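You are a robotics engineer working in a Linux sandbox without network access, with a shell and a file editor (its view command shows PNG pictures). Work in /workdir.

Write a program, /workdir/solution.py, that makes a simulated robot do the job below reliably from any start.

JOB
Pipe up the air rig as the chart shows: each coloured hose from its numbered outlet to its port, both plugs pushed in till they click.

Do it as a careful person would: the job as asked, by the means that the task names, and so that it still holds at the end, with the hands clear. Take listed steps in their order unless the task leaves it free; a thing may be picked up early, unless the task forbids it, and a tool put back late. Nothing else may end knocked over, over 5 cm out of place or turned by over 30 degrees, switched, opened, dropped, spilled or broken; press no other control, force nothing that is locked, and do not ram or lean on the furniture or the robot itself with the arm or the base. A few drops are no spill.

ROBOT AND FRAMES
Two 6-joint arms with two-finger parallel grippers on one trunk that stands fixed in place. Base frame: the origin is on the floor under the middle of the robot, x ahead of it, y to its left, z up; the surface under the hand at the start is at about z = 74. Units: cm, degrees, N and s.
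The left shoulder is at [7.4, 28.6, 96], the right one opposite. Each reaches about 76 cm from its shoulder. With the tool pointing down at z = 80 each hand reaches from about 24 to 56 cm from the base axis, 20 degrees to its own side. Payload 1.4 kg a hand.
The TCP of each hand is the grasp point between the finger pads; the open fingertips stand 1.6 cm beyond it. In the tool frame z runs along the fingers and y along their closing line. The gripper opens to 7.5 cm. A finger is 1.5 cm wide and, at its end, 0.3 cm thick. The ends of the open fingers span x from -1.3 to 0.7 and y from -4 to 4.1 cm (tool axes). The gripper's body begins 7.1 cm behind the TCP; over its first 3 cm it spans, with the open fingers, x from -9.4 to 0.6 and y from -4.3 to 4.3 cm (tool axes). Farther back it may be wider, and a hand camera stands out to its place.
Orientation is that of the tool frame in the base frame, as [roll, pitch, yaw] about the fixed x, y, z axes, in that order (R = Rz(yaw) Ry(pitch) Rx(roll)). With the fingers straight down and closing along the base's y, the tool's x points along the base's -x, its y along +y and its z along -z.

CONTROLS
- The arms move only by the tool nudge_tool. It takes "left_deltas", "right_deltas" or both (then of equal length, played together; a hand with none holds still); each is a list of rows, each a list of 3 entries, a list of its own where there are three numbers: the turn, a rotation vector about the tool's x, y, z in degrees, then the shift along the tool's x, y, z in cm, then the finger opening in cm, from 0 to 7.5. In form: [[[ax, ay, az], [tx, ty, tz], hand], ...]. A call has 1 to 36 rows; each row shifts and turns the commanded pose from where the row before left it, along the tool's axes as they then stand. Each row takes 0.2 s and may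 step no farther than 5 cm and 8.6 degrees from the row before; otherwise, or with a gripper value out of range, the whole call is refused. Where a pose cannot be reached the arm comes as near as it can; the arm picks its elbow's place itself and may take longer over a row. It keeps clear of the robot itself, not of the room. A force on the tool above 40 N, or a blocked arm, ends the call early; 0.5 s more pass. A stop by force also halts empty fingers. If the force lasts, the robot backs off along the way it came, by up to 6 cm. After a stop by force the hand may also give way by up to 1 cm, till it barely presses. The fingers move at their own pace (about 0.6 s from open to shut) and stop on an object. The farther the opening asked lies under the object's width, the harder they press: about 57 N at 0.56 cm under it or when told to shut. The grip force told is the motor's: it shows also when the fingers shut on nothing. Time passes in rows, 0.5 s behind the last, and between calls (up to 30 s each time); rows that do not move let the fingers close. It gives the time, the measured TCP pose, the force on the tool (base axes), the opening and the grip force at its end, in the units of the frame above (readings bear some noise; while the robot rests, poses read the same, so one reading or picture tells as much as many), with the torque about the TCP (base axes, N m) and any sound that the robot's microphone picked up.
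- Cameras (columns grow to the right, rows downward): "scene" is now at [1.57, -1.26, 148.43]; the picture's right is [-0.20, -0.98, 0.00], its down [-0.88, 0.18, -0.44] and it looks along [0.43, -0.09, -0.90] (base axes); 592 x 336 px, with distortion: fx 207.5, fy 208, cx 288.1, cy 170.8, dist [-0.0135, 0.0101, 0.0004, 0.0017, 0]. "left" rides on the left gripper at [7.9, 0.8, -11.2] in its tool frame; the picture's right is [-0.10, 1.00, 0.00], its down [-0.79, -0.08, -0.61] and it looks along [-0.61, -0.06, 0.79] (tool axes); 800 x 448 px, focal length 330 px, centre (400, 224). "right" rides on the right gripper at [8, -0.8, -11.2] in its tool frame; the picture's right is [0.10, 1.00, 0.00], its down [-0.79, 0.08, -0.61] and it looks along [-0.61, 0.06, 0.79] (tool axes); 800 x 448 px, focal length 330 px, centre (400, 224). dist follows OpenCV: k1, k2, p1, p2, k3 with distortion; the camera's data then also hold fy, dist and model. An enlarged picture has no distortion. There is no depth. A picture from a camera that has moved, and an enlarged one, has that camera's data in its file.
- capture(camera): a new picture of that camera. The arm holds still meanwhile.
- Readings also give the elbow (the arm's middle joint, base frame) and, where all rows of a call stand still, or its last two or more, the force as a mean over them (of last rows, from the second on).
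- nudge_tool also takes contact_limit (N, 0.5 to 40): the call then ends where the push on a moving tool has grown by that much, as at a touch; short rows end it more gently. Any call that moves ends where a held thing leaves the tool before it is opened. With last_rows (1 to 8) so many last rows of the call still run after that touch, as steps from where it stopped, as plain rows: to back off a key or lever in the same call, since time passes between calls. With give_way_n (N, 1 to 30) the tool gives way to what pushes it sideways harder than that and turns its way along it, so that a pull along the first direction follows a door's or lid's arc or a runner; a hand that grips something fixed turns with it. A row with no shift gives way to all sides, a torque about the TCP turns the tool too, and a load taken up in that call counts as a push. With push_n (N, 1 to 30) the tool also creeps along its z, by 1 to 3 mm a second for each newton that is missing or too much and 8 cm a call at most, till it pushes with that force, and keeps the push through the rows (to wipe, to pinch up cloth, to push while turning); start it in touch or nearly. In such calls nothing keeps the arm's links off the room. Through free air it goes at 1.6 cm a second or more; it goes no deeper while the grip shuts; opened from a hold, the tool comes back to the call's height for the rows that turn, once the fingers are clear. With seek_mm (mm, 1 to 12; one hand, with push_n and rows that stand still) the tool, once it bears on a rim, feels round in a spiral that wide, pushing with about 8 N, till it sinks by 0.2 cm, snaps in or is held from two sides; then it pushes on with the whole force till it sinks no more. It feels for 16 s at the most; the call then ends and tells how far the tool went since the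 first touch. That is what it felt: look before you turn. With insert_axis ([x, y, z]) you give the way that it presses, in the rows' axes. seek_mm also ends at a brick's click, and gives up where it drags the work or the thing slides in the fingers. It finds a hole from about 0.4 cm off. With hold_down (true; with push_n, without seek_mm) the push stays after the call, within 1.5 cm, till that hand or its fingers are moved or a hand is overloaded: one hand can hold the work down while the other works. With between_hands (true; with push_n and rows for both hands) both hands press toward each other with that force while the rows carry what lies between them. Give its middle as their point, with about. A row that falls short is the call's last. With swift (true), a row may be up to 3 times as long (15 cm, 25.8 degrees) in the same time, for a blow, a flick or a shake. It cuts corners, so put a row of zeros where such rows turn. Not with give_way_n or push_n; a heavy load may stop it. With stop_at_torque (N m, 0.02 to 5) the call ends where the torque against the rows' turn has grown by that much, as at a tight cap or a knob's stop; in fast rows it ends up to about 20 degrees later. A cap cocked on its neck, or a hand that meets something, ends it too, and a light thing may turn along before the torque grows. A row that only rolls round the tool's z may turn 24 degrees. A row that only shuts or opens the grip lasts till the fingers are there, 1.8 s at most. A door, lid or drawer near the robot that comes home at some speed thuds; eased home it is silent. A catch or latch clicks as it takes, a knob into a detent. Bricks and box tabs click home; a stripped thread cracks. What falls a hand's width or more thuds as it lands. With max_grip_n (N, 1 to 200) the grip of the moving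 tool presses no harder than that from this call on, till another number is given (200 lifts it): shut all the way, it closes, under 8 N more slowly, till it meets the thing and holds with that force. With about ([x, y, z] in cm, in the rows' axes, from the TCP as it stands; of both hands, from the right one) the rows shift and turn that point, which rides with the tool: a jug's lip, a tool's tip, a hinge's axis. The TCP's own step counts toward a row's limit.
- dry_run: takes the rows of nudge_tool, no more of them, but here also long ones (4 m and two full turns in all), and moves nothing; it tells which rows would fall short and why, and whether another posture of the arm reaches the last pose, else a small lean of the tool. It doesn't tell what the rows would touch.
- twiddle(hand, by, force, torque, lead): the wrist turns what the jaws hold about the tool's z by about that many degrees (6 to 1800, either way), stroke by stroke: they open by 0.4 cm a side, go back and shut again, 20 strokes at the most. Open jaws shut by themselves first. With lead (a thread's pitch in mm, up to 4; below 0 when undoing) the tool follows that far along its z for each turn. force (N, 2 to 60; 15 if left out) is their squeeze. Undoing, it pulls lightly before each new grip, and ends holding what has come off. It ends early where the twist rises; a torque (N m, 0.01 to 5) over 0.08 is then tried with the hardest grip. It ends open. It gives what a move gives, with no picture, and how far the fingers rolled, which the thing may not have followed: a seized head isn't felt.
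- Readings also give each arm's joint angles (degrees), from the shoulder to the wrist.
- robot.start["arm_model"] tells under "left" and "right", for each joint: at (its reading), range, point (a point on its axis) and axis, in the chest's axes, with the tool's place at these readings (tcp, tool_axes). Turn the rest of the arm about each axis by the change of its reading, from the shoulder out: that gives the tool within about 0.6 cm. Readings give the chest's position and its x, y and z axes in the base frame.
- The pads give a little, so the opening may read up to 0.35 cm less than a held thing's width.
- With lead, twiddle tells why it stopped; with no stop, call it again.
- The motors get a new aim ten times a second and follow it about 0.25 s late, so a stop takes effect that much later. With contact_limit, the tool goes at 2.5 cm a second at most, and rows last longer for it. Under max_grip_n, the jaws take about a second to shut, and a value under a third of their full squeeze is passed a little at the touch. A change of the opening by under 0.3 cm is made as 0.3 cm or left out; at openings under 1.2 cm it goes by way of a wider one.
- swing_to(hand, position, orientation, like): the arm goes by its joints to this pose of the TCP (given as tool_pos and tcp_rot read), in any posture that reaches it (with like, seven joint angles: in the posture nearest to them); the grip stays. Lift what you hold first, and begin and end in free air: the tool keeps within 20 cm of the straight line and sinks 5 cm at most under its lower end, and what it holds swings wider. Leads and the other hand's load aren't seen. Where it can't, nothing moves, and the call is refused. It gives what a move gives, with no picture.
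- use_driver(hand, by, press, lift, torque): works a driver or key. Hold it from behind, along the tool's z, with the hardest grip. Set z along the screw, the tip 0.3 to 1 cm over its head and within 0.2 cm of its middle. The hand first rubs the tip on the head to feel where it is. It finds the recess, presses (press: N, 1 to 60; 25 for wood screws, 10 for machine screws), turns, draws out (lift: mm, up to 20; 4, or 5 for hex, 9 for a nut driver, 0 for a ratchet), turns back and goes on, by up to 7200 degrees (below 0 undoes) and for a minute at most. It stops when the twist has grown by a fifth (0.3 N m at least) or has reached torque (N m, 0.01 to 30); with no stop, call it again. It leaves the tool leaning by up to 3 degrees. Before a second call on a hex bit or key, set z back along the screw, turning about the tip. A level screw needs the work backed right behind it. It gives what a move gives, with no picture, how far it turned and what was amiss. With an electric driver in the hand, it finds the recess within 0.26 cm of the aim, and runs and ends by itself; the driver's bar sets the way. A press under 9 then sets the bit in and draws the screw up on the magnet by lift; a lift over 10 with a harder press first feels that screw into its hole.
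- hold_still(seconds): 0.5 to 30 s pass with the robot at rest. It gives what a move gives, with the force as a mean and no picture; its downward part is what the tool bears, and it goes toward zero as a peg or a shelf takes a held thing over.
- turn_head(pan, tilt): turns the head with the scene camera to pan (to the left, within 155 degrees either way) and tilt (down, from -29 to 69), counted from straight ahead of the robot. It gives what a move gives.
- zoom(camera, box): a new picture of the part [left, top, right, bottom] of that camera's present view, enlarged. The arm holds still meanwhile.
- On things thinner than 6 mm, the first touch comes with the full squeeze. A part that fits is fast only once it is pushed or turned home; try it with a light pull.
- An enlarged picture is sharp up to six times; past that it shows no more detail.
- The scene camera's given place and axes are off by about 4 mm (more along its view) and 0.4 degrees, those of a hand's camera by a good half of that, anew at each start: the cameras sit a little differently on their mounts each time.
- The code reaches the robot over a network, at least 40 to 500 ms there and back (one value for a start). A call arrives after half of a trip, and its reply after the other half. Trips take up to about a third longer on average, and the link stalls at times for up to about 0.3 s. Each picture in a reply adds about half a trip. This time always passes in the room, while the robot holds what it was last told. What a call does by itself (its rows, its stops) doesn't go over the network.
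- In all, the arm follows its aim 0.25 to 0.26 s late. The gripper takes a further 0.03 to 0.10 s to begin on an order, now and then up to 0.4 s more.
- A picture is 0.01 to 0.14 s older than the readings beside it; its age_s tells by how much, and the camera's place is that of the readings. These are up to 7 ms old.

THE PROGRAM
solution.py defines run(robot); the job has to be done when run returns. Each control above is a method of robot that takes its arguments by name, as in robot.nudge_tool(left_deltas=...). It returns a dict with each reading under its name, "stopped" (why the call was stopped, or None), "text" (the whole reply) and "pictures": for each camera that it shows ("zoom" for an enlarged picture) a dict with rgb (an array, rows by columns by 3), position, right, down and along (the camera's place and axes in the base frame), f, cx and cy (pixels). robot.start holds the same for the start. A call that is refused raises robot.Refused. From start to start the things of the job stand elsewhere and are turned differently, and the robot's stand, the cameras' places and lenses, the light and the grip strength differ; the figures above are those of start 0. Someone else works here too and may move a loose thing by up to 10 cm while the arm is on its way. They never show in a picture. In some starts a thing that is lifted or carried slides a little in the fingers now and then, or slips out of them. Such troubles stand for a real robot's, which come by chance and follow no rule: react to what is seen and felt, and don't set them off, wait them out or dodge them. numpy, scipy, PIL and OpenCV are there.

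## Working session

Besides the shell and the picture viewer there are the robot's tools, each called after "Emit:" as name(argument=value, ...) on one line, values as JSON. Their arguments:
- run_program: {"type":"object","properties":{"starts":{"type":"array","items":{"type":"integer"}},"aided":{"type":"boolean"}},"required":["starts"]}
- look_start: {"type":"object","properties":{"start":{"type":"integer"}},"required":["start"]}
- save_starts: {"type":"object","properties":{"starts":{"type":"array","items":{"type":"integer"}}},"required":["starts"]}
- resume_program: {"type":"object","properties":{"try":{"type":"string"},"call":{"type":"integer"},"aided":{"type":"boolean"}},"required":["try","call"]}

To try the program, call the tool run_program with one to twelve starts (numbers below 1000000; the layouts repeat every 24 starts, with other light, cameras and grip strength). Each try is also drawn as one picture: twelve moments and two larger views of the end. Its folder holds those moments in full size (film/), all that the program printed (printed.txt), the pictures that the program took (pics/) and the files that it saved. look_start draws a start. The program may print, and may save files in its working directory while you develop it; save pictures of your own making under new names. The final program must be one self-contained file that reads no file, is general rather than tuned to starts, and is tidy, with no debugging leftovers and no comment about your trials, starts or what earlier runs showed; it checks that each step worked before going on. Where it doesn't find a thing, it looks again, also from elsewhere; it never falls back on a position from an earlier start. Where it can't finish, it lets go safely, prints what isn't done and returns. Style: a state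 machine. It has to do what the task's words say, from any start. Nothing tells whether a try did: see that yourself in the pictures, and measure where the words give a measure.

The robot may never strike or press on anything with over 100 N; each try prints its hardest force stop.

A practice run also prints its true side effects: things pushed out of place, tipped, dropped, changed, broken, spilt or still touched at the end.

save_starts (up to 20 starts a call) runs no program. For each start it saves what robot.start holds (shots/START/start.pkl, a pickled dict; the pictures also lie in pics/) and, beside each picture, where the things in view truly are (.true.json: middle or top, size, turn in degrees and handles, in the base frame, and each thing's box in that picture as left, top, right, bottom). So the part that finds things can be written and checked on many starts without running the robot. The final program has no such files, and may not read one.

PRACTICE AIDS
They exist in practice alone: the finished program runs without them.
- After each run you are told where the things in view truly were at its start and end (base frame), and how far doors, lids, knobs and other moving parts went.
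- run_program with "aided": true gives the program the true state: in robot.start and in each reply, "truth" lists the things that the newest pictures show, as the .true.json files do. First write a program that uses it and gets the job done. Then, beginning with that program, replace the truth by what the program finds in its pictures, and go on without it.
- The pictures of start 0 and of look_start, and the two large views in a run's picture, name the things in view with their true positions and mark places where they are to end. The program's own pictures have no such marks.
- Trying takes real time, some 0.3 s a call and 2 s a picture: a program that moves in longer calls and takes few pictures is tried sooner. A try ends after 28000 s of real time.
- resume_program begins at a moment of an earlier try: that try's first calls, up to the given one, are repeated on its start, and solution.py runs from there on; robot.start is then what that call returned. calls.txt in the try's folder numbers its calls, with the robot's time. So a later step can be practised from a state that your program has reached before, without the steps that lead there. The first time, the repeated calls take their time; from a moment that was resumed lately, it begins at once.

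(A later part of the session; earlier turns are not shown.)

Emit:
run_program(starts=[0,2,13,15], aided=true)

```text
start 0: the program ran to its end; ended at 669 s after 438 calls; force stops 1, the hardest at 40 N; side effects: air red hose is still touched; picture: runs/022_start0/film.png
truly, at the start (base frame, cm): blue air hose middle [27.2, -10.3, 74.3]; blue hose plug middle [37.5, -4.2, 74.6], turned -77.0 degrees; blue hose plug middle [39.2, -11.2, 74.6], turned -77.0 degrees; red air hose middle [30.0, -24.5, 74.3]; red hose plug middle [41.3, -20.8, 74.6], turned -90.0 degrees; red hose plug middle [41.4, -28.0, 74.6], turned -90.0 degrees; yellow air hose middle [29.3, 15.0, 74.3]; yellow hose plug middle [42.3, 19.2, 74.6], turned -87.0 degrees; yellow hose plug middle [42.6, 12.0, 74.6], turned -87.0 degrees; black air hose middle [33.9, 1.0, 74.3]; black hose plug middle [44.9, 2.7, 74.6], turned -89.0 degrees; black hose plug middle [45.0, -4.5, 74.6], turned -89.0 degrees; green air hose middle [42.5, -37.7, 74.3]; green hose plug middle [56.1, -39.2, 74.6], turned -112.0 degrees; green hose plug middle [53.5, -45.9, 74.6], turned -112.0 degrees
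truly, at the end (base frame, cm): blue air hose middle [36.9, 6.9, 76.0]; blue hose plug middle [47.4, 3.2, 77.6], turned -90.0 degrees; blue hose plug middle [47.4, 8.8, 77.6], turned -90.0 degrees; red air hose middle [38.0, 6.5, 76.3]; red hose plug middle [47.4, -0.6, 77.6], turned -91.0 degrees; red hose plug middle [47.4, 13.7, 77.6], turned -89.0 degrees; yellow air hose middle [29.1, 22.2, 74.6]; yellow hose plug middle [42.7, 27.0, 74.8], turned -79.0 degrees; yellow hose plug middle [41.5, 17.2, 74.6], turned -90.0 degrees; black air hose middle [25.0, 30.8, 74.3]; black hose plug middle [34.8, 27.1, 74.6], turned -115.0 degrees; black hose plug middle [35.5, 25.2, 74.6], turned -93.0 degrees; green air hose middle [42.5, -37.7, 74.3]; green hose plug middle [56.1, -39.2, 74.6], turned -112.0 degrees; green hose plug middle [53.5, -45.9, 74.6], turned -112.0 degrees; air chart middle [70.8, 1.1, 87.3], turned -96.0 degrees
0.96 miss [-1.57  0.23 -0.21]
  pre 0.04 [-0.48 -0.03 -0.01]
    F 1 [ 0.16  0.08 -0.19] [-8.5 -7.1  1.6]  False
    F 3 [0.36 0.06 0.05] [-6.5 -3.5 -1.8]  False
    F 12 [ 1.21 -0.14  0.09] [-19.   -9.5   0.4]  False
    relaxed [ 1.   -0.08 -0.06]
    F 21 [ 2.08 -0.41  0.23] [-30.3  -9.6   0.1]  True
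    relaxed [ 1.62 -0.17 -0.1 ]
red clicked in 2
#7 call 357 t 563 n=7 left red [ 38.82 -19.43] h-47 t30 o3.0 b0 -> LID UP
  down 0.42 [-0.17  0.17  0.34] [-6.9 11.8  8.1]
  held [-0.31 -0.07  1.76] pitch 2.8 score 0.50 hole [ 0.    0.05 -0.03] 0.95 miss [-2.12  0.35 -0.39]
  held [-0.33 -0.04  1.76] pitch 3.0 score 0.49 hole [ 0.    0.08 -0.11] 0.96 miss [-1.87  0.15  0.03]
  pre 0.02 [-0.44 -0.   -0.01]
    F 1 [0.47 0.04 0.25] [-7.8  2.8  1.6]  False
    F 3 [0.64 0.03 0.05] [-8.7  1.7  0.7]  False
    F 12 [1.35 0.01 0.07] [-16.9   4.4  -2.2]  False
    relaxed [ 1.04  0.14 -0.15]
    F 21 [ 1.67 -0.06 -0.  ] [-2.2 -0.3 -0.4] stopped in row 11 (left hand): the arm was blocked; the comm False
    relaxed [ 1.52  0.01 -0.12]
    F 23 [ 2.15 -0.03  0.  ] [-2.1 -0.7 -0.3] stopped in row 11 (left hand): the arm was blocked; the comm True
    relaxed [ 1.97  0.05 -0.13]
red clicked in LID UP
#8 call 406 t 640 n=6 right yellow [40.11 16.98] h-1 t30 o3.0 b0 -> 3
trouble: a pose is out of reach
#9 call 425 t 658 n=3 left black [35.23 25.85] h-10 t30 o2.1 b0 -> 4
trouble: the plug is not where it was
trouble: a pose is out of reach
trouble: a pose is out of reach
trouble: a pose is out of reach
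trouble: a pose is out of reach
trouble: a pose is out of reach
trouble: a pose is out of reach
trouble: a pose is out of reach
trouble: a pose is out of reach
trouble: a pose is out of reach
trouble: a pose is out of reach
trouble: a pose is out of reach
trouble: a pose is out of reach
trouble: a pose is out of reach
trouble: a pose is out of reach
trouble: a pose is out of reach
trouble: a pose is out of reach
trouble: a pose is out of reach
trouble: a pose is out of reach
trouble: a pose is out of reach
trouble: a pose is out of reach
trouble: a pose is out of reach
trouble: a pose is out of reach
trouble: a pose is out of reach
trouble: a pose is out of reach
trouble: a pose is out of reach
trouble: a pose is out of reach
trouble: a pose is out of reach
trouble: a pose is out of reach
trouble: a pose is out of reach
trouble: a pose is out of reach
trouble: a pose is out of reach
trouble: a pose is out of reach
trouble: a pose is out of reach
calls 438 t 668.7 cpu 26.1

start 2: the program ran to its end; ended at 2231 s after 1090 calls; force stops 0; side effects: air yellow hose a is still touched; picture: runs/022_start2/film.png
truly, at the start (base frame, cm): blue air hose middle [32.2, 3.4, 74.3]; blue hose plug middle [44.0, 4.8, 74.6], turned -100.0 degrees; blue hose plug middle [42.7, -2.2, 74.6], turned -100.0 degrees; red air hose middle [31.3, -8.4, 74.3]; red hose plug middle [43.2, -7.9, 74.6], turned -106.0 degrees; red hose plug middle [41.3, -14.9, 74.6], turned -106.0 degrees; yellow air hose middle [52.7, 40.7, 74.3]; yellow hose plug middle [66.3, 39.5, 74.6], turned -110.0 degrees; yellow hose plug middle [63.8, 32.8, 74.6], turned -110.0 degrees; black air hose middle [33.4, 21.1, 74.3]; black hose plug middle [45.0, 24.2, 74.6], turned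 -92.0 degrees; black hose plug middle [44.7, 17.0, 74.6], turned -92.0 degrees; green air hose middle [31.3, -30.9, 74.3]; green hose plug middle [44.2, -26.5, 74.6], turned -86.0 degrees; green hose plug middle [44.7, -33.7, 74.6], turned -86.0 degrees
truly, at the end (base frame, cm): blue air hose middle [36.9, 17.0, 76.0]; blue hose plug middle [47.4, 13.2, 77.6], turned -90.0 degrees; blue hose plug middle [47.4, 18.8, 77.6], turned -90.0 degrees; red air hose middle [38.1, 16.6, 76.3]; red hose plug middle [47.4, 9.4, 77.6], turned -90.0 degrees; red hose plug middle [47.4, 23.8, 77.6], turned -89.0 degrees; yellow air hose middle [36.7, -4.8, 76.6]; yellow hose plug middle [46.0, -15.2, 78.8], turned -87.0 degrees; yellow hose plug middle [47.4, 5.6, 77.6], turned -89.0 degrees; black air hose middle [37.4, -3.6, 75.9]; black hose plug middle [47.4, -8.2, 77.6], turned -91.0 degrees; black hose plug middle [47.4, 1.8, 77.6], turned -89.0 degrees; green air hose middle [31.3, -30.9, 74.3]; green hose plug middle [44.2, -26.5, 74.6], turned -86.0 degrees; green hose plug middle [44.7, -33.7, 74.6], turned -86.0 degrees; air chart middle [74.6, 5.8, 87.3], turned -84.0 degrees
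se
    relaxed [ 1.45 -1.16  0.92]
  held [-1.61  0.07  2.51] pitch -2.8 score 0.39 hole [ 0.    0.07 -0.12] 0.87 miss [-2.65 -0.73 -0.71]
  held [-1.67  0.08  2.58] pitch -2.6 score 0.42 hole [ 0.    0.04 -0.09] 0.81 miss [-2.7  -0.6  -0.88]
  held [-1.75  0.1   2.64] pitch -1.5 score 0.42 hole [0.   0.11 0.  ] 0.81 miss [-2.6  -0.5  -0.83]
  pre 0.82 [-1.06 -0.35 -0.43]
    F 1 [-0.64 -0.65 -0.5 ] [-7.1 -1.2  2.5]  False
    F 3 [ 0.57 -0.07  0.36] [-4.9 -2.6  1.9]  False
    F 12 [1.95 0.19 1.31] [-19.   -2.1   1. ]  False
    relaxed [ 1.54 -0.01  0.99]
    F 21 [ 2.28 -0.2   1.3 ] [-31.5  -2.8   4.5]  False
    relaxed [ 1.4  -0.56  0.57]
    F 23 [ 2.29 -0.55  1.16] [-32.7  -5.2   1.1]  False
    relaxed [ 1.58 -0.81  0.82]
    F 25 [ 2.38 -0.76  1.23] [-38.6  -6.9   5.4]  False
    relaxed [ 1.54 -1.09  0.69]
  held [-1.76  0.07  2.68] pitch -1.8 score 0.40 hole [ 0.    0.03 -0.1 ] 0.96 miss [-2.24 -0.46 -0.37]
  held [-1.78  0.09  2.7 ] pitch -2.4 score 0.41 hole [ 0.    0.12 -0.  ] 0.96 miss [-2.01 -0.44 -0.4 ]
  held [-1.75  0.07  2.71] pitch -3.0 score 0.40 hole [ 0.    0.06 -0.03] 0.84 miss [-2.78 -0.53 -0.77]
  pre 1.03 [-1.26 -0.34 -0.54]
    F 1 [-0.41 -0.49 -0.15] [-5.4 -1.2  1.9]  False
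    F 3 [0.71 0.07 0.72] [-3.9 -0.3  2.6]  False
    F 12 [1.99 0.28 1.59] [-19.9  -2.    3.7]  False
    relaxed [ 1.29 -0.06  0.99]
    F 21 [ 2.31 -0.14  1.54] [-32.1  -3.4   6.9]  False
    relaxed [ 1.8  -0.32  1.13]
    F 23 [ 2.4  -0.36  1.42] [-36.7  -3.4   4.5]  False
    relaxed [ 1.53 -0.65  0.92]
    F 25 [ 2.43 -0.64  1.41] [-38.8  -5.6   5.7]  False
    relaxed [ 1.71 -0.84  1.19]
  held [-1.75  0.08  2.72] pitch -1.9 score 0.40 hole [ 0.    0.06 -0.13] 0.96 miss [-2.48 -0.45 -0.38]
  held [-1.79  0.1   2.76] pitch -2.3 score 0.43 hole [ 0.    0.06 -0.1 ] 0.82 miss [-2.71 -0.54 -0.82]
  held [-1.8   0.1   2.78] pitch -1.6 score 0.41 hole [0.   0.14 0.  ] 0.96 miss [-2.13 -0.41 -0.47]
  pre 0.64 [-0.91 -0.16 -0.41]
    F 1 [-0.36 -0.39 -0.41] [-5.8 -1.2  1.4]  False
    F 3 [ 0.31 -0.18  0.11] [-3.4 -1.2 -0.5]  False
    F 12 [2.04 0.05 1.33] [-13.9  -1.7   3. ]  False
    relaxed [ 1.38 -0.27  0.76]
    F 21 [ 2.41 -0.32  1.3 ] [-32.5  -4.1   4.3]  False
    relaxed [ 1.86 -0.46  0.91]
    F 23 [ 2.48 -0.5   1.16] [-37.   -3.1   5.5]  False
    relaxed [ 1.74 -0.73  0.57]
    F 25 [ 2.07 -0.56  0.78] [-1.5  1.6 -1. ] stopped in row 11 (right hand): the arm was blocked; the com False
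    relaxed [ 1.87 -0.64  0.64]
calls 1090 t 2230.0 cpu 46.7

start 13: the program ran to its end; ended at 1251 s after 767 calls; force stops 1, the hardest at 40 N; side effects: air yellow hose b is still touched; picture: runs/022_start13/film.png
truly, at the start (base frame, cm): blue air hose middle [37.0, 13.6, 74.3]; blue hose plug middle [48.5, 16.9, 74.6], turned -91.0 degrees; blue hose plug middle [48.3, 9.7, 74.6], turned -91.0 degrees; red air hose middle [31.9, -6.0, 74.3]; red hose plug middle [41.1, 1.7, 74.6], turned -67.0 degrees; red hose plug middle [43.8, -4.9, 74.6], turned -67.0 degrees; yellow air hose middle [60.1, 41.4, 74.3]; yellow hose plug middle [72.6, 46.8, 74.6], turned -82.0 degrees; yellow hose plug middle [73.6, 39.7, 74.6], turned -82.0 degrees; black air hose middle [34.1, 29.1, 74.3]; black hose plug middle [46.0, 29.5, 74.6], turned -105.0 degrees; black hose plug middle [44.1, 22.6, 74.6], turned -105.0 degrees; green air hose middle [42.3, -29.3, 74.3]; green hose plug middle [53.7, -21.8, 74.6], turned -72.0 degrees; green hose plug middle [56.0, -28.6, 74.6], turned -72.0 degrees
truly, at the end (base frame, cm): blue air hose middle [41.7, 26.4, 76.1]; blue hose plug middle [52.4, 23.2, 77.6], turned -90.0 degrees; blue hose plug middle [52.4, 28.8, 77.6], turned -90.0 degrees; red air hose middle [43.2, 26.4, 76.3]; red hose plug middle [52.4, 19.4, 77.6], turned -90.0 degrees; red hose plug middle [52.4, 33.8, 77.6], turned -90.0 degrees; yellow air hose middle [37.1, 24.7, 75.2]; yellow hose plug middle [44.8, 41.0, 74.6], turned -36.0 degrees; yellow hose plug middle [51.0, 15.8, 77.8], turned -89.0 degrees; black air hose middle [42.2, 6.6, 76.0]; black hose plug middle [52.2, 1.8, 77.6], turned -90.0 degrees; black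 hose plug middle [52.4, 11.8, 77.6], turned -90.0 degrees; green air hose middle [42.3, -29.3, 74.3]; green hose plug middle [53.7, -21.8, 74.6], turned -72.0 degrees; green hose plug middle [56.0, -28.6, 74.6], turned -72.0 degrees; air chart middle [77.2, 4.2, 87.3], turned -93.0 degrees
ch 4.0 score 0.45 hole None 0.00 miss [-2.73  0.07 -0.75]
  held [-1.22  0.    1.93] pitch 3.2 score 0.45 hole [0.  0.1 0. ] 0.82 miss [-2.3  -0.18 -0.25]
  pre 0.52 [-0.96  0.05 -0.12]
    F 1 [-0.03 -0.21 -0.1 ] [-7.   1.5  1.6]  False
    F 3 [ 0.37 -0.16  0.17] [ 0.8 -0.7 -2.4]  False
    F 12 [ 1.28 -0.05  0.32] [-18.7   2.2   0.7]  False
    relaxed [ 0.92 -0.07  0.17]
    F 21 [1.61 0.02 0.48] [-31.5   4.7   0.4]  False
    relaxed [ 1.03 -0.02  0.17]
    F 23 [ 1.24 -0.05  0.24] [-0.4 -0.5 -0.4] stopped in row 11 (left hand): the arm was blocked; the comm False
    relaxed [ 1.11 -0.    0.12]
    F 25 [1.34 0.05 0.3 ] [-0.1 -0.6 -0.9] stopped in row 10 (left hand): the arm was blocked; the comm False
    relaxed [1.16 0.07 0.15]
  held [-1.23  0.02  1.99] pitch 4.2 score 0.41 hole [0.   0.1  0.05] 0.97 miss [-1.52  0.06  0.03]
  pre 0.22 [-0.55 -0.09 -0.18]
    F 1 [0.41 0.07 0.05] [-8.7  0.9  1.2]  False
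    F 3 [ 0.69 -0.03  0.1 ] [-10.8   3.3   2. ]  False
    F 12 [1.37 0.01 0.37] [-21.2   2.8   0.9]  False
    relaxed [1.08 0.12 0.18]
    F 21 [1.68 0.1  0.5 ] [-32.4   3.2   2.2]  False
    relaxed [1.17 0.27 0.17]
    F 23 [1.25 0.2  0.21] [-1.  -0.9  0.2] stopped in row 11 (left hand): the arm was blocked; the comm False
    relaxed [1.14 0.23 0.1 ]
    F 25 [1.3  0.17 0.22] [ 0.6 -1.3  0. ] stopped in row 10 (left hand): the arm was blocked; the comm False
    relaxed [1.14 0.17 0.11]
  held [-1.23  0.03  2.04] pitch 1.5 score 0.43 hole [0.   0.09 0.05] 0.96 miss [-1.44  0.16 -0.16]
  pre 0.28 [-0.23  0.16  0.05]
    F 1 [ 0.37 -0.05  0.09] [-7.9  2.   1.5]  False
    F 3 [0.7  0.04 0.02] [-12.    2.4   0.9]  False
    F 12 [1.4  0.17 0.36] [-18.3   1.6  -1.1]  False
    relaxed [1.13 0.15 0.17]
    F 21 [1.28 0.1  0.15] [-0.9 -0.4 -0.8] stopped in row 11 (left hand): the arm was blocked; the comm False
    relaxed [1.18 0.12 0.08]
    F 23 [1.38 0.05 0.21] [-0.3 -2.3 -0.3] stopped in row 11 (left hand): the arm was blocked; the comm False
    relaxed [1.18 0.12 0.09]
    F 25 [1.4  0.04 0.24] [ 1.6 -2.3  0.1] stopped in row 10 (left hand): the arm was blocked; the comm False
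    relaxed [1.2  0.11 0.08]
  held [-1.23  0.02  2.09] pitch 0.7 score 0.43 hole [0.   0.07 0.11] 0.95 miss [-1.54  0.03 -0.26]
  pre 0.11 [-0.5   0.09 -0.03]
    F 1 [0.34 0.24 0.09] [-9.9  3.4  3. ]  False
    F 3 [0.4  0.21 0.13] [-11.3   3.9   0.9]  False
    F 12 [0.68 0.27 0.27] [-21.5   4.8   1.5]  False
    relaxed [0.38 0.38 0.12]
calls 767 t 1250.4 cpu 36.3

start 15: the program ran to its end; ended at 684 s after 383 calls; force stops 1, the hardest at 41 N; side effects: air red hose b is still touched; picture: runs/022_start15/film.png
truly, at the start (base frame, cm): blue air hose middle [34.6, 12.1, 74.3]; blue hose plug middle [45.8, 16.1, 74.6], turned -88.0 degrees; blue hose plug middle [46.1, 8.9, 74.6], turned -88.0 degrees; red air hose middle [36.9, 1.1, 74.3]; red hose plug middle [48.0, 5.5, 74.6], turned -86.0 degrees; red hose plug middle [48.5, -1.7, 74.6], turned -86.0 degrees; yellow air hose middle [58.6, 43.7, 74.3]; yellow hose plug middle [72.2, 42.1, 74.6], turned -112.0 degrees; yellow hose plug middle [69.5, 35.4, 74.6], turned -112.0 degrees; black air hose middle [35.2, 26.8, 74.3]; black hose plug middle [46.3, 31.3, 74.6], turned -85.0 degrees; black hose plug middle [46.9, 24.1, 74.6], turned -85.0 degrees; green air hose middle [34.7, -16.2, 74.3]; green hose plug middle [46.2, -8.9, 74.6], turned -73.0 degrees; green hose plug middle [48.4, -15.7, 74.6], turned -73.0 degrees
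truly, at the end (base frame, cm): blue air hose middle [41.8, 26.2, 76.1]; blue hose plug middle [52.4, 23.2, 77.6], turned -90.0 degrees; red air hose middle [40.0, 19.7, 76.2]; red hose plug middle [52.4, 19.4, 77.5], turned -91.0 degrees; red hose plug middle [49.6, 19.5, 78.5], turned -89.0 degrees; yellow air hose middle [58.6, 43.7, 74.3]; yellow hose plug middle [72.2, 42.1, 74.6], turned -112.0 degrees; yellow hose plug middle [69.5, 35.4, 74.6], turned -112.0 degrees; black air hose middle [34.4, 39.7, 74.3]; green air hose middle [34.7, -16.2, 74.3]; green hose plug middle [46.2, -8.9, 74.6], turned -73.0 degrees; green hose plug middle [48.4, -15.7, 74.6], turned -73.0 degrees; air chart middle [77.1, 6.8, 87.3], turned -96.0 degrees
as stopped: stopped in row 5 (left hand): the force on the tool passed its limit at 41 N (the readings are from after the stop); the commanded pose is now the measured one
#6 call 283 t 521 n=6 left red [47.83  0.37] h-40 t35 o3.0 b0 -> 2
  down 0.67 [-0.56  0.3   0.03] [-0.7  2.5  9.5]
  held [-0.91 -0.23  1.85] pitch 6.2 score 0.37 hole [ 0.    0.27 -0.16] 0.71 miss [-1.59 -0.65  0.55]
  held [-0.89 -0.08  1.88] pitch 7.5 score 0.41 hole [ 0.    0.28 -0.01] 0.75 miss [-1.34 -0.95  0.23]
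  held [-0.95 -0.08  1.94] pitch 8.0 score 0.42 hole [ 0.    0.22 -0.14] 0.86 miss [-1.35 -0.77  0.51]
  pre 1.36 [-1.23 -0.91 -0.65]
    F 1 [-1.19 -0.88 -0.72] [-10.6  -1.7   2.4]  False
    F 3 [-1.09 -0.9  -0.59] [-2.9 -3.3 -1.6]  False
    F 12 [-0.92 -0.99 -0.57] [-0.6 -1.1 -0.5] stopped in row 7 (left hand): the arm was blocked; the comma False
    relaxed [-0.98 -1.03 -0.6 ]
  held [-1.6  -0.13  2.84] pitch 10.9 score 0.39 hole [ 0.    0.12 -0.47] 0.43 miss [-1.75 -0.05  0.7 ]
  held [-1.55 -0.13  2.81] pitch 10.4 score 0.38 hole None 0.00 miss [-1.61  0.29  0.02]
  held [-1.56 -0.11  2.81] pitch 11.1 score 0.41 hole [ 0.    0.05 -0.34] 0.50 miss [-1.45 -0.02  0.56]
  pre 1.09 [-1.49  0.25 -0.21]
    F 1 [-1.41  0.31 -0.22] [-13.1   1.7   5.9]  False
    F 3 [-1.32  0.33 -0.17] [-13.    1.5   6.2]  False
    F 12 [-0.97  0.42  0.03] [-25.    3.5   5.2]  False
    relaxed [-1.44  0.51 -0.14]
  held [-2.68 -0.14  4.19] pitch 13.4 score 0.37 hole [ 0.    0.11 -0.28] 0.50 miss [-1.42  0.01  0.41]
  held [-2.73 -0.16  4.21] pitch 13.5 score 0.36 hole [ 0.    0.06 -0.42] 0.49 miss [-1.31  0.03  0.48]
  held [-2.72 -0.17  4.21] pitch 13.3 score 0.37 hole [ 0.    0.06 -0.36] 0.52 miss [-1.66 -0.07  0.28]
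  pre 0.06 [-0.41 -0.02 -0.04]
    F 1 [1.   0.05 0.6 ] [-6.6  0.8  1.2]  False
    F 3 [ 3.04 -0.16  1.57] [-9.   1.6  2.6]  False
    F 12 [3.43 0.12 1.34] [-27.8   1.7   3. ]  False
    relaxed [3.05 0.15 1.13]
  held [-0.92 -0.05  1.8 ] pitch 12.2 score 0.44 hole [ 0.    0.08 -0.11] 0.66 miss [-1.21  0.06  0.76]
  held [-1.   -0.06  1.85] pitch 13.4 score 0.45 hole [-0.   -0.   -0.13] 0.68 miss [-1.12  0.06  0.82]
  held [-1.01 -0.06  1.86] pitch 14.2 score 0.43 hole [ 0.    0.02 -0.14] 0.79 miss [-1.09 -0.07  0.81]
  pre 0.82 [-0.98  0.11  0.62]
    F 1 [-0.92  0.13  0.61] [-14.9   1.6   7.6]  False
    F 3 [-0.83  0.13  0.66] [-17.8   4.    7.1]  False
    F 12 [-0.5   0.22  0.83] [-28.3   3.    7. ]  False
    relaxed [-0.91  0.32  0.77]
calls 383 t 684.0 cpu 20.6
```

```bash
cd /workdir && wc -l src/*.py && cat src/10_core.py
```

```text
  305 src/10_core.py
  212 src/20_rig.py
  147 src/30_plug.py
  206 src/40_bench.py
  113 src/50_hand.py
  160 src/60_plan.py
  258 src/70_job.py
 1401 total
"""Pipes up the air rig as its chart shows.

Units are cm, degrees and N; places are in the base frame unless said otherwise.
"""
import itertools

import cv2
import numpy as np
from scipy.optimize import least_squares, linear_sum_assignment
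from scipy.spatial.transform import Rotation

TABLE = 74.0
BENCH_TINT = np.array([1.05, 1.02, 0.93])
UP = np.array([0.0, 0.0, 1.0])
SIDES = {"left": 1, "right": -1}


class Trouble(Exception):
    """A step did not work; the state machine decides how to go on."""


# ---------------------------------------------------------------- geometry

def turn(vector):
    """The rotation matrix of a rotation vector in degrees."""
    return cv2.Rodrigues(np.radians(np.asarray(vector, float)))[0]


def turn_vector(matrix):
    return Rotation.from_matrix(matrix).as_rotvec(degrees=True)


def unit(vector):
    return vector / (np.linalg.norm(vector, axis=-1, keepdims=True) + 1e-12)


def wrap(angle):
    return (angle + 180.0) % 360.0 - 180.0


def level(heading):
    """The level unit vector with this heading."""
    return np.array([np.cos(np.radians(heading)), np.sin(np.radians(heading)), 0.0])


def heading_of(vector):
    return np.degrees(np.arctan2(vector[1], vector[0]))


def frame(heading, pitch=0.0):
    """Axes whose x has this heading and rises by this pitch."""
    return turn([0, 0, heading]) @ turn([0, -pitch, 0])


def hand_axes(heading, tilt):
    """Tool axes with the fingers down, leaning forward by tilt, and the camera behind."""
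    return frame(heading, tilt) @ np.diag([-1.0, 1.0, -1.0])


def poses_between(start, end, step, angle):
    """Evenly spaced poses after start, up to and with end."""
    swing = turn_vector(start[1].T @ end[1])
    shift = end[0] - start[0]
    count = max(1, int(np.ceil(max(np.linalg.norm(shift) / step, np.linalg.norm(swing) / angle))))
    return [(start[0] + shift * k / count, start[1] @ turn(swing * k / count)) for k in range(1, count + 1)]


class Chain:
    """The kinematics of one arm."""
    JOINTS = [0, 1, 3, 4, 5, 6]

    def __init__(self, start, side):
        model = start["arm_model"][side]
        chest = np.array(start["chest position"], float)
        self.side = side
        self.at = np.array(model["at"], float)[self.JOINTS]
        self.range = np.array(model["range"], float)[self.JOINTS]
        self.axes = unit(np.array(model["axis"], float)[self.JOINTS])
        self.points = np.array(model["point"], float)[self.JOINTS] + chest
        self.tcp = np.array(model["tcp"], float) + chest
        self.tool = Rotation.from_matrix(np.array(model["tool_axes"], float).T).as_matrix()

    def links(self, q):
        """The tool's place and axes, and every joint's axis and a point on it."""
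        rotation, shift = np.eye(3), np.zeros(3)
        axes, points = np.empty((6, 3)), np.empty((6, 3))
        for j in range(6):
            axes[j], points[j] = rotation @ self.axes[j], rotation @ self.points[j] + shift
            rotation = rotation @ turn(self.axes[j] * (q[j] - self.at[j]))
            shift = points[j] - rotation @ self.points[j]
        return rotation @ self.tcp + shift, rotation @ self.tool, axes, points

    def pose(self, q):
        return self.links(q)[:2]

    def solve(self, pose, seed=None, margin=0.0):
        """The joint angles of a pose, or None where the arm does not reach it."""
        if seed is None:
            swing = -SIDES[self.side] * heading_of(pose[0] - self.points[0])
            seed = [swing, 45, 90, 40, 90, swing]
        q = np.array(seed, float)
        for _ in range(25):
            place, rotation, axes, points = self.links(q)
            error = np.r_[pose[0] - place, 20 * np.radians(turn_vector(pose[1] @ rotation.T))]
            if np.abs(error).max() < 1e-3:
                inside = (q >= self.range[:, 0] + margin) & (q <= self.range[:, 1] - margin)
                return q if inside.all() else None
            jacobian = np.vstack([np.cross(axes, place - points).T, 20 * axes.T])
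            change = np.linalg.solve(jacobian.T @ jacobian + 1e-3 * np.eye(6), jacobian.T @ error)
            q += np.degrees(change) * min(1.0, 0.35 / np.abs(change).max())
        return None


# ---------------------------------------------------------------- arms

class Arm:
    """One arm: its calibration, its last command, and moves that allow for joint friction."""
    STIFFNESS = np.array([80.0, 80.0, 70.0, 10.0, 10.0, 10.0])  # N m per radian
    BACKLASH = np.array([0.16, 0.0, 0.0, 0.0, 0.17, 0.0])  # either way, in the joints that bear no weight

    def __init__(self, robot, side):
        self.robot, self.side = robot, side
        self.chain = Chain(robot.start, side)
        self.offset = np.zeros(6)  # true joint angles less read ones
        self.mount = np.zeros(6)  # true camera turn and shift against the given ones
        self.base = np.zeros(3)  # true place of the whole arm against the given one
        self.q = np.array(robot.start[side + "_joint angles"], float)[Chain.JOINTS]
        self.opening = 7.5
        self.gains = np.ones(3)  # take the colour cast out of its pictures
        self.read(robot.start)
        self.aim = self.read_pose

    def read(self, reply, via=()):
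        """Takes the readings of a reply, after a move by way of these joint angles."""
        self.reply = reply
        place, angles = reply[self.side + "_tool_pos"], reply[self.side + "_tcp_rot"]
        self.read_pose = np.array(place, float), Rotation.from_euler("xyz", angles, degrees=True).as_matrix()
        rough = np.array(reply[self.side + "_joint angles"], float)[Chain.JOINTS]
        fine = self.chain.solve(self.read_pose, rough, margin=-5)
        for motors in [*via, rough if fine is None or np.abs(fine - rough).max() > 0.5 else fine]:
            self.q = np.clip(self.q, motors - self.BACKLASH, motors + self.BACKLASH)
        self.width = reply[self.side + "_width"]
        self.force = np.array(reply[self.side + "_wrist_force"], float)

    def links(self, q):
        """The tool's true place and axes, and the joints' axes and places, at these joint readings."""
        place, tool, axes, points = self.chain.links(q + self.offset)
        return place + self.base, tool, axes, points + self.base

    @property
    def pose(self):
        return self.links(self.q)[:2]

    def reaches(self, pose, elbow=30.0):
        """Whether the arm takes this pose with room to spare in every joint and its elbow bent."""
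        q = self.chain.solve((pose[0] - self.base, pose[1]), margin=6.0)
        return q is not None and q[2] > elbow

    def joints_for(self, pose, seed=None):
        """The joint readings at which the tool truly has this pose."""
        q = self.chain.solve((pose[0] - self.base, pose[1]), (self.q if seed is None else seed) + self.offset, -3)
        if q is None:
            raise Trouble("a pose is out of reach")
        return q - self.offset

    def strain(self, q, point, force):
        """How far the commands must lead the joints for a point of the tool to push with a force."""
        place, tool, axes, points = self.links(q)
        return np.degrees(np.cross(axes, (place + tool @ point - points) / 100) @ force / self.STIFFNESS)

    def play(self, commands, opening=None, still=2, via=()):
        """Runs through joint commands; gives the reason of a stop, or None."""
        if opening is not None:
            self.opening = opening
        steps, last = [], self.aim
        for q in commands:
            steps += poses_between(last, self.chain.pose(q), 4.9, 8.5)
            last = steps[-1]
        steps += [last] * still
        for first in range(0, len(steps), 36):
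            rows = []
            for place, axes in steps[first:first + 36]:
                rows.append([turn_vector(self.aim[1].T @ axes).tolist(),
                             (self.aim[1].T @ (place - self.aim[0])).tolist(), float(self.opening)])
                self.aim = place, axes
            self.read(self.robot.nudge_tool(**{self.side + "_deltas": rows}), via)
            if self.reply["stopped"]:
                self.aim = self.read_pose
                return self.reply["stopped"]
        return None

    @property
    def command(self):
        """The joint angles that the motors were last told."""
        q = self.chain.solve(self.aim, self.q, -10)
        return self.q if q is None else q

    def lag(self, q):
        """How far friction and play keep each joint behind a moving command; the shoulder's grows with its load."""
        span = np.linalg.norm((self.chain.pose(q)[0] - self.chain.points[0])[:2])
        return np.array([0.38, 0.027 * span, 0.8, 0.85, 0.7, 0.5]) + self.BACKLASH

    def move(self, *poses, opening=None, step=3.5):
        """Goes along straight lines through the poses."""
        path, last = [self.q], self.pose
        for pose in poses:
            for last in poses_between(last, pose, step, 2 * step):
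                path.append(self.joints_for(last, path[-1]))
        commands = [q + 0.85 * self.lag(q) * np.clip((q - before) / 0.2, -1, 1) for before, q in zip(path, path[1:])]
        stopped = self.play(commands, opening, via=path[1:-1])
        if stopped:
            raise Trouble("a move was stopped: " + stopped)

    def settle(self, pose, point=np.zeros(3), within=0.08, tries=5):
        """Creeps on until a point of the tool is where the pose puts it; gives the error left."""
        for attempt in range(tries + 1):
            place, axes = self.pose
            error = np.linalg.norm(place + axes @ point - pose[0] - pose[1] @ point)
            if attempt == tries or (error < within and np.linalg.norm(turn_vector(axes.T @ pose[1])) < 0.8):
                return error
            command, way, lag = self.command, self.joints_for(pose) - self.q, self.lag(self.q)
            lead = np.maximum((command - self.q) * np.sign(way), 0.8 * lag)
            moving = np.abs(way) > [0.04, 0.04, 0.05, 0.1, 0.1, 0.2]
            goal = np.where(moving, self.q + 0.9 * way + np.sign(way) * np.minimum(lead, 1.5 * lag), command)
            stopped = self.play([(command + goal) / 2, goal], still=3)
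            if stopped:
                raise Trouble("a move was stopped: " + stopped)

    def look(self, box=None):
        """A picture from this hand's camera, enlarged if a box is given."""
        if box is None:
            return View(self, self.robot.capture(camera=self.side)["pictures"][self.side])
        return View(self, self.robot.zoom(camera=self.side, box=[int(round(b)) for b in box])["pictures"]["zoom"])


class View:
    """A picture from a hand camera, placed by the arm's present calibration."""

    def __init__(self, arm, picture):
        self.arm, self.q, self.opening = arm, arm.q.copy(), arm.width
        self.rgb = np.ascontiguousarray(picture["rgb"], np.uint8)
        self.smooth = self.labels = None
        self.f, self.centre = float(picture["f"]), np.array([picture["cx"], picture["cy"]], float) - 0.5
        place, axes = arm.read_pose
        given = Rotation.from_matrix(np.array([picture[k] for k in ("right", "down", "along")], float).T)
        self.given = axes.T @ (np.array(picture["position"], float) - place), axes.T @ given.as_matrix()
        self.slack = np.zeros(6)  # this picture's own share of the joint errors
        self.place_camera()

    def place_camera(self):
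        self.tool = self.arm.links(self.q + self.slack)[:2]
        self.position = self.tool[0] + self.tool[1] @ (self.given[0] + self.given[1] @ self.arm.mount[3:])
        self.axes = self.tool[1] @ self.given[1] @ turn(self.arm.mount[:3])

    @property
    def colours(self):
        """The picture from 0 to 1, without its colour cast and with less grain."""
        if self.smooth is None:
            self.smooth = cv2.GaussianBlur(np.float32(self.rgb * self.arm.gains / 255), (0, 0), 0.6)
        return self.smooth

    def sample(self, pixels, picture=None):
        """The picture's values at a two-dimensional array of pixels."""
        picture = self.colours if picture is None else picture
        return cv2.remap(picture, np.float32(pixels), None, cv2.INTER_LINEAR, borderMode=cv2.BORDER_REPLICATE)

    def balance(self):
        """Sets the camera's gains by the bench top, which fills the near half of this picture."""
        bench = np.median(self.rgb[:170, 100:700].reshape(-1, 3), axis=0)
        self.arm.gains = BENCH_TINT * bench.mean() / bench
        self.smooth = None

    def slopes(self, points):
        """How the pixels of points change with the arm's offsets, mount and base, and with the points."""
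        local = (points - self.position) @ self.axes
        by_local = np.zeros((len(points), 2, 3))
        by_local[:, 0, 0] = by_local[:, 1, 1] = self.f / local[:, 2]
        by_local[:, :, 2] = -self.f * local[:, :2] / local[:, 2:] ** 2
        by_point = by_local @ self.axes.T
        _, _, axes, pivots = self.arm.links(self.q)
        axes, pivots = np.vstack([axes, self.axes.T]), np.vstack([pivots, [self.position] * 3])
        swings = np.cross(axes, points[:, None] - pivots) * np.pi / 180
        shifts = np.broadcast_to(np.vstack([self.axes.T, np.eye(3)]), (len(points), 6, 3))
        return -np.einsum("nij,nkj->nik", by_point, np.hstack([swings, shifts])).reshape(-1, 15), by_point

    def depth(self, points):
        return (points - self.position) @ self.axes[:, 2]

    def project(self, points):
        local = (points - self.position) @ self.axes
        return self.f * local[..., :2] / np.maximum(local[..., 2:], 0.5) + self.centre

    def rays(self, pixels):
        flat = (np.asarray(pixels, float) - self.centre) / self.f
        return np.concatenate([flat, np.ones_like(flat[..., :1])], axis=-1) @ self.axes.T

    def on_level(self, pixels, height):
        """Where the rays of pixels meet a level plane."""
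        rays = self.rays(pixels)
        return self.position + rays * (height - self.position[2]) / np.minimum(rays[..., 2:], -1e-3)

    def holds(self, pixels, border=0):
        size = np.array(self.rgb.shape[1::-1])
        return ((pixels >= border) & (pixels <= size - 1 - border)).all(axis=-1)
```

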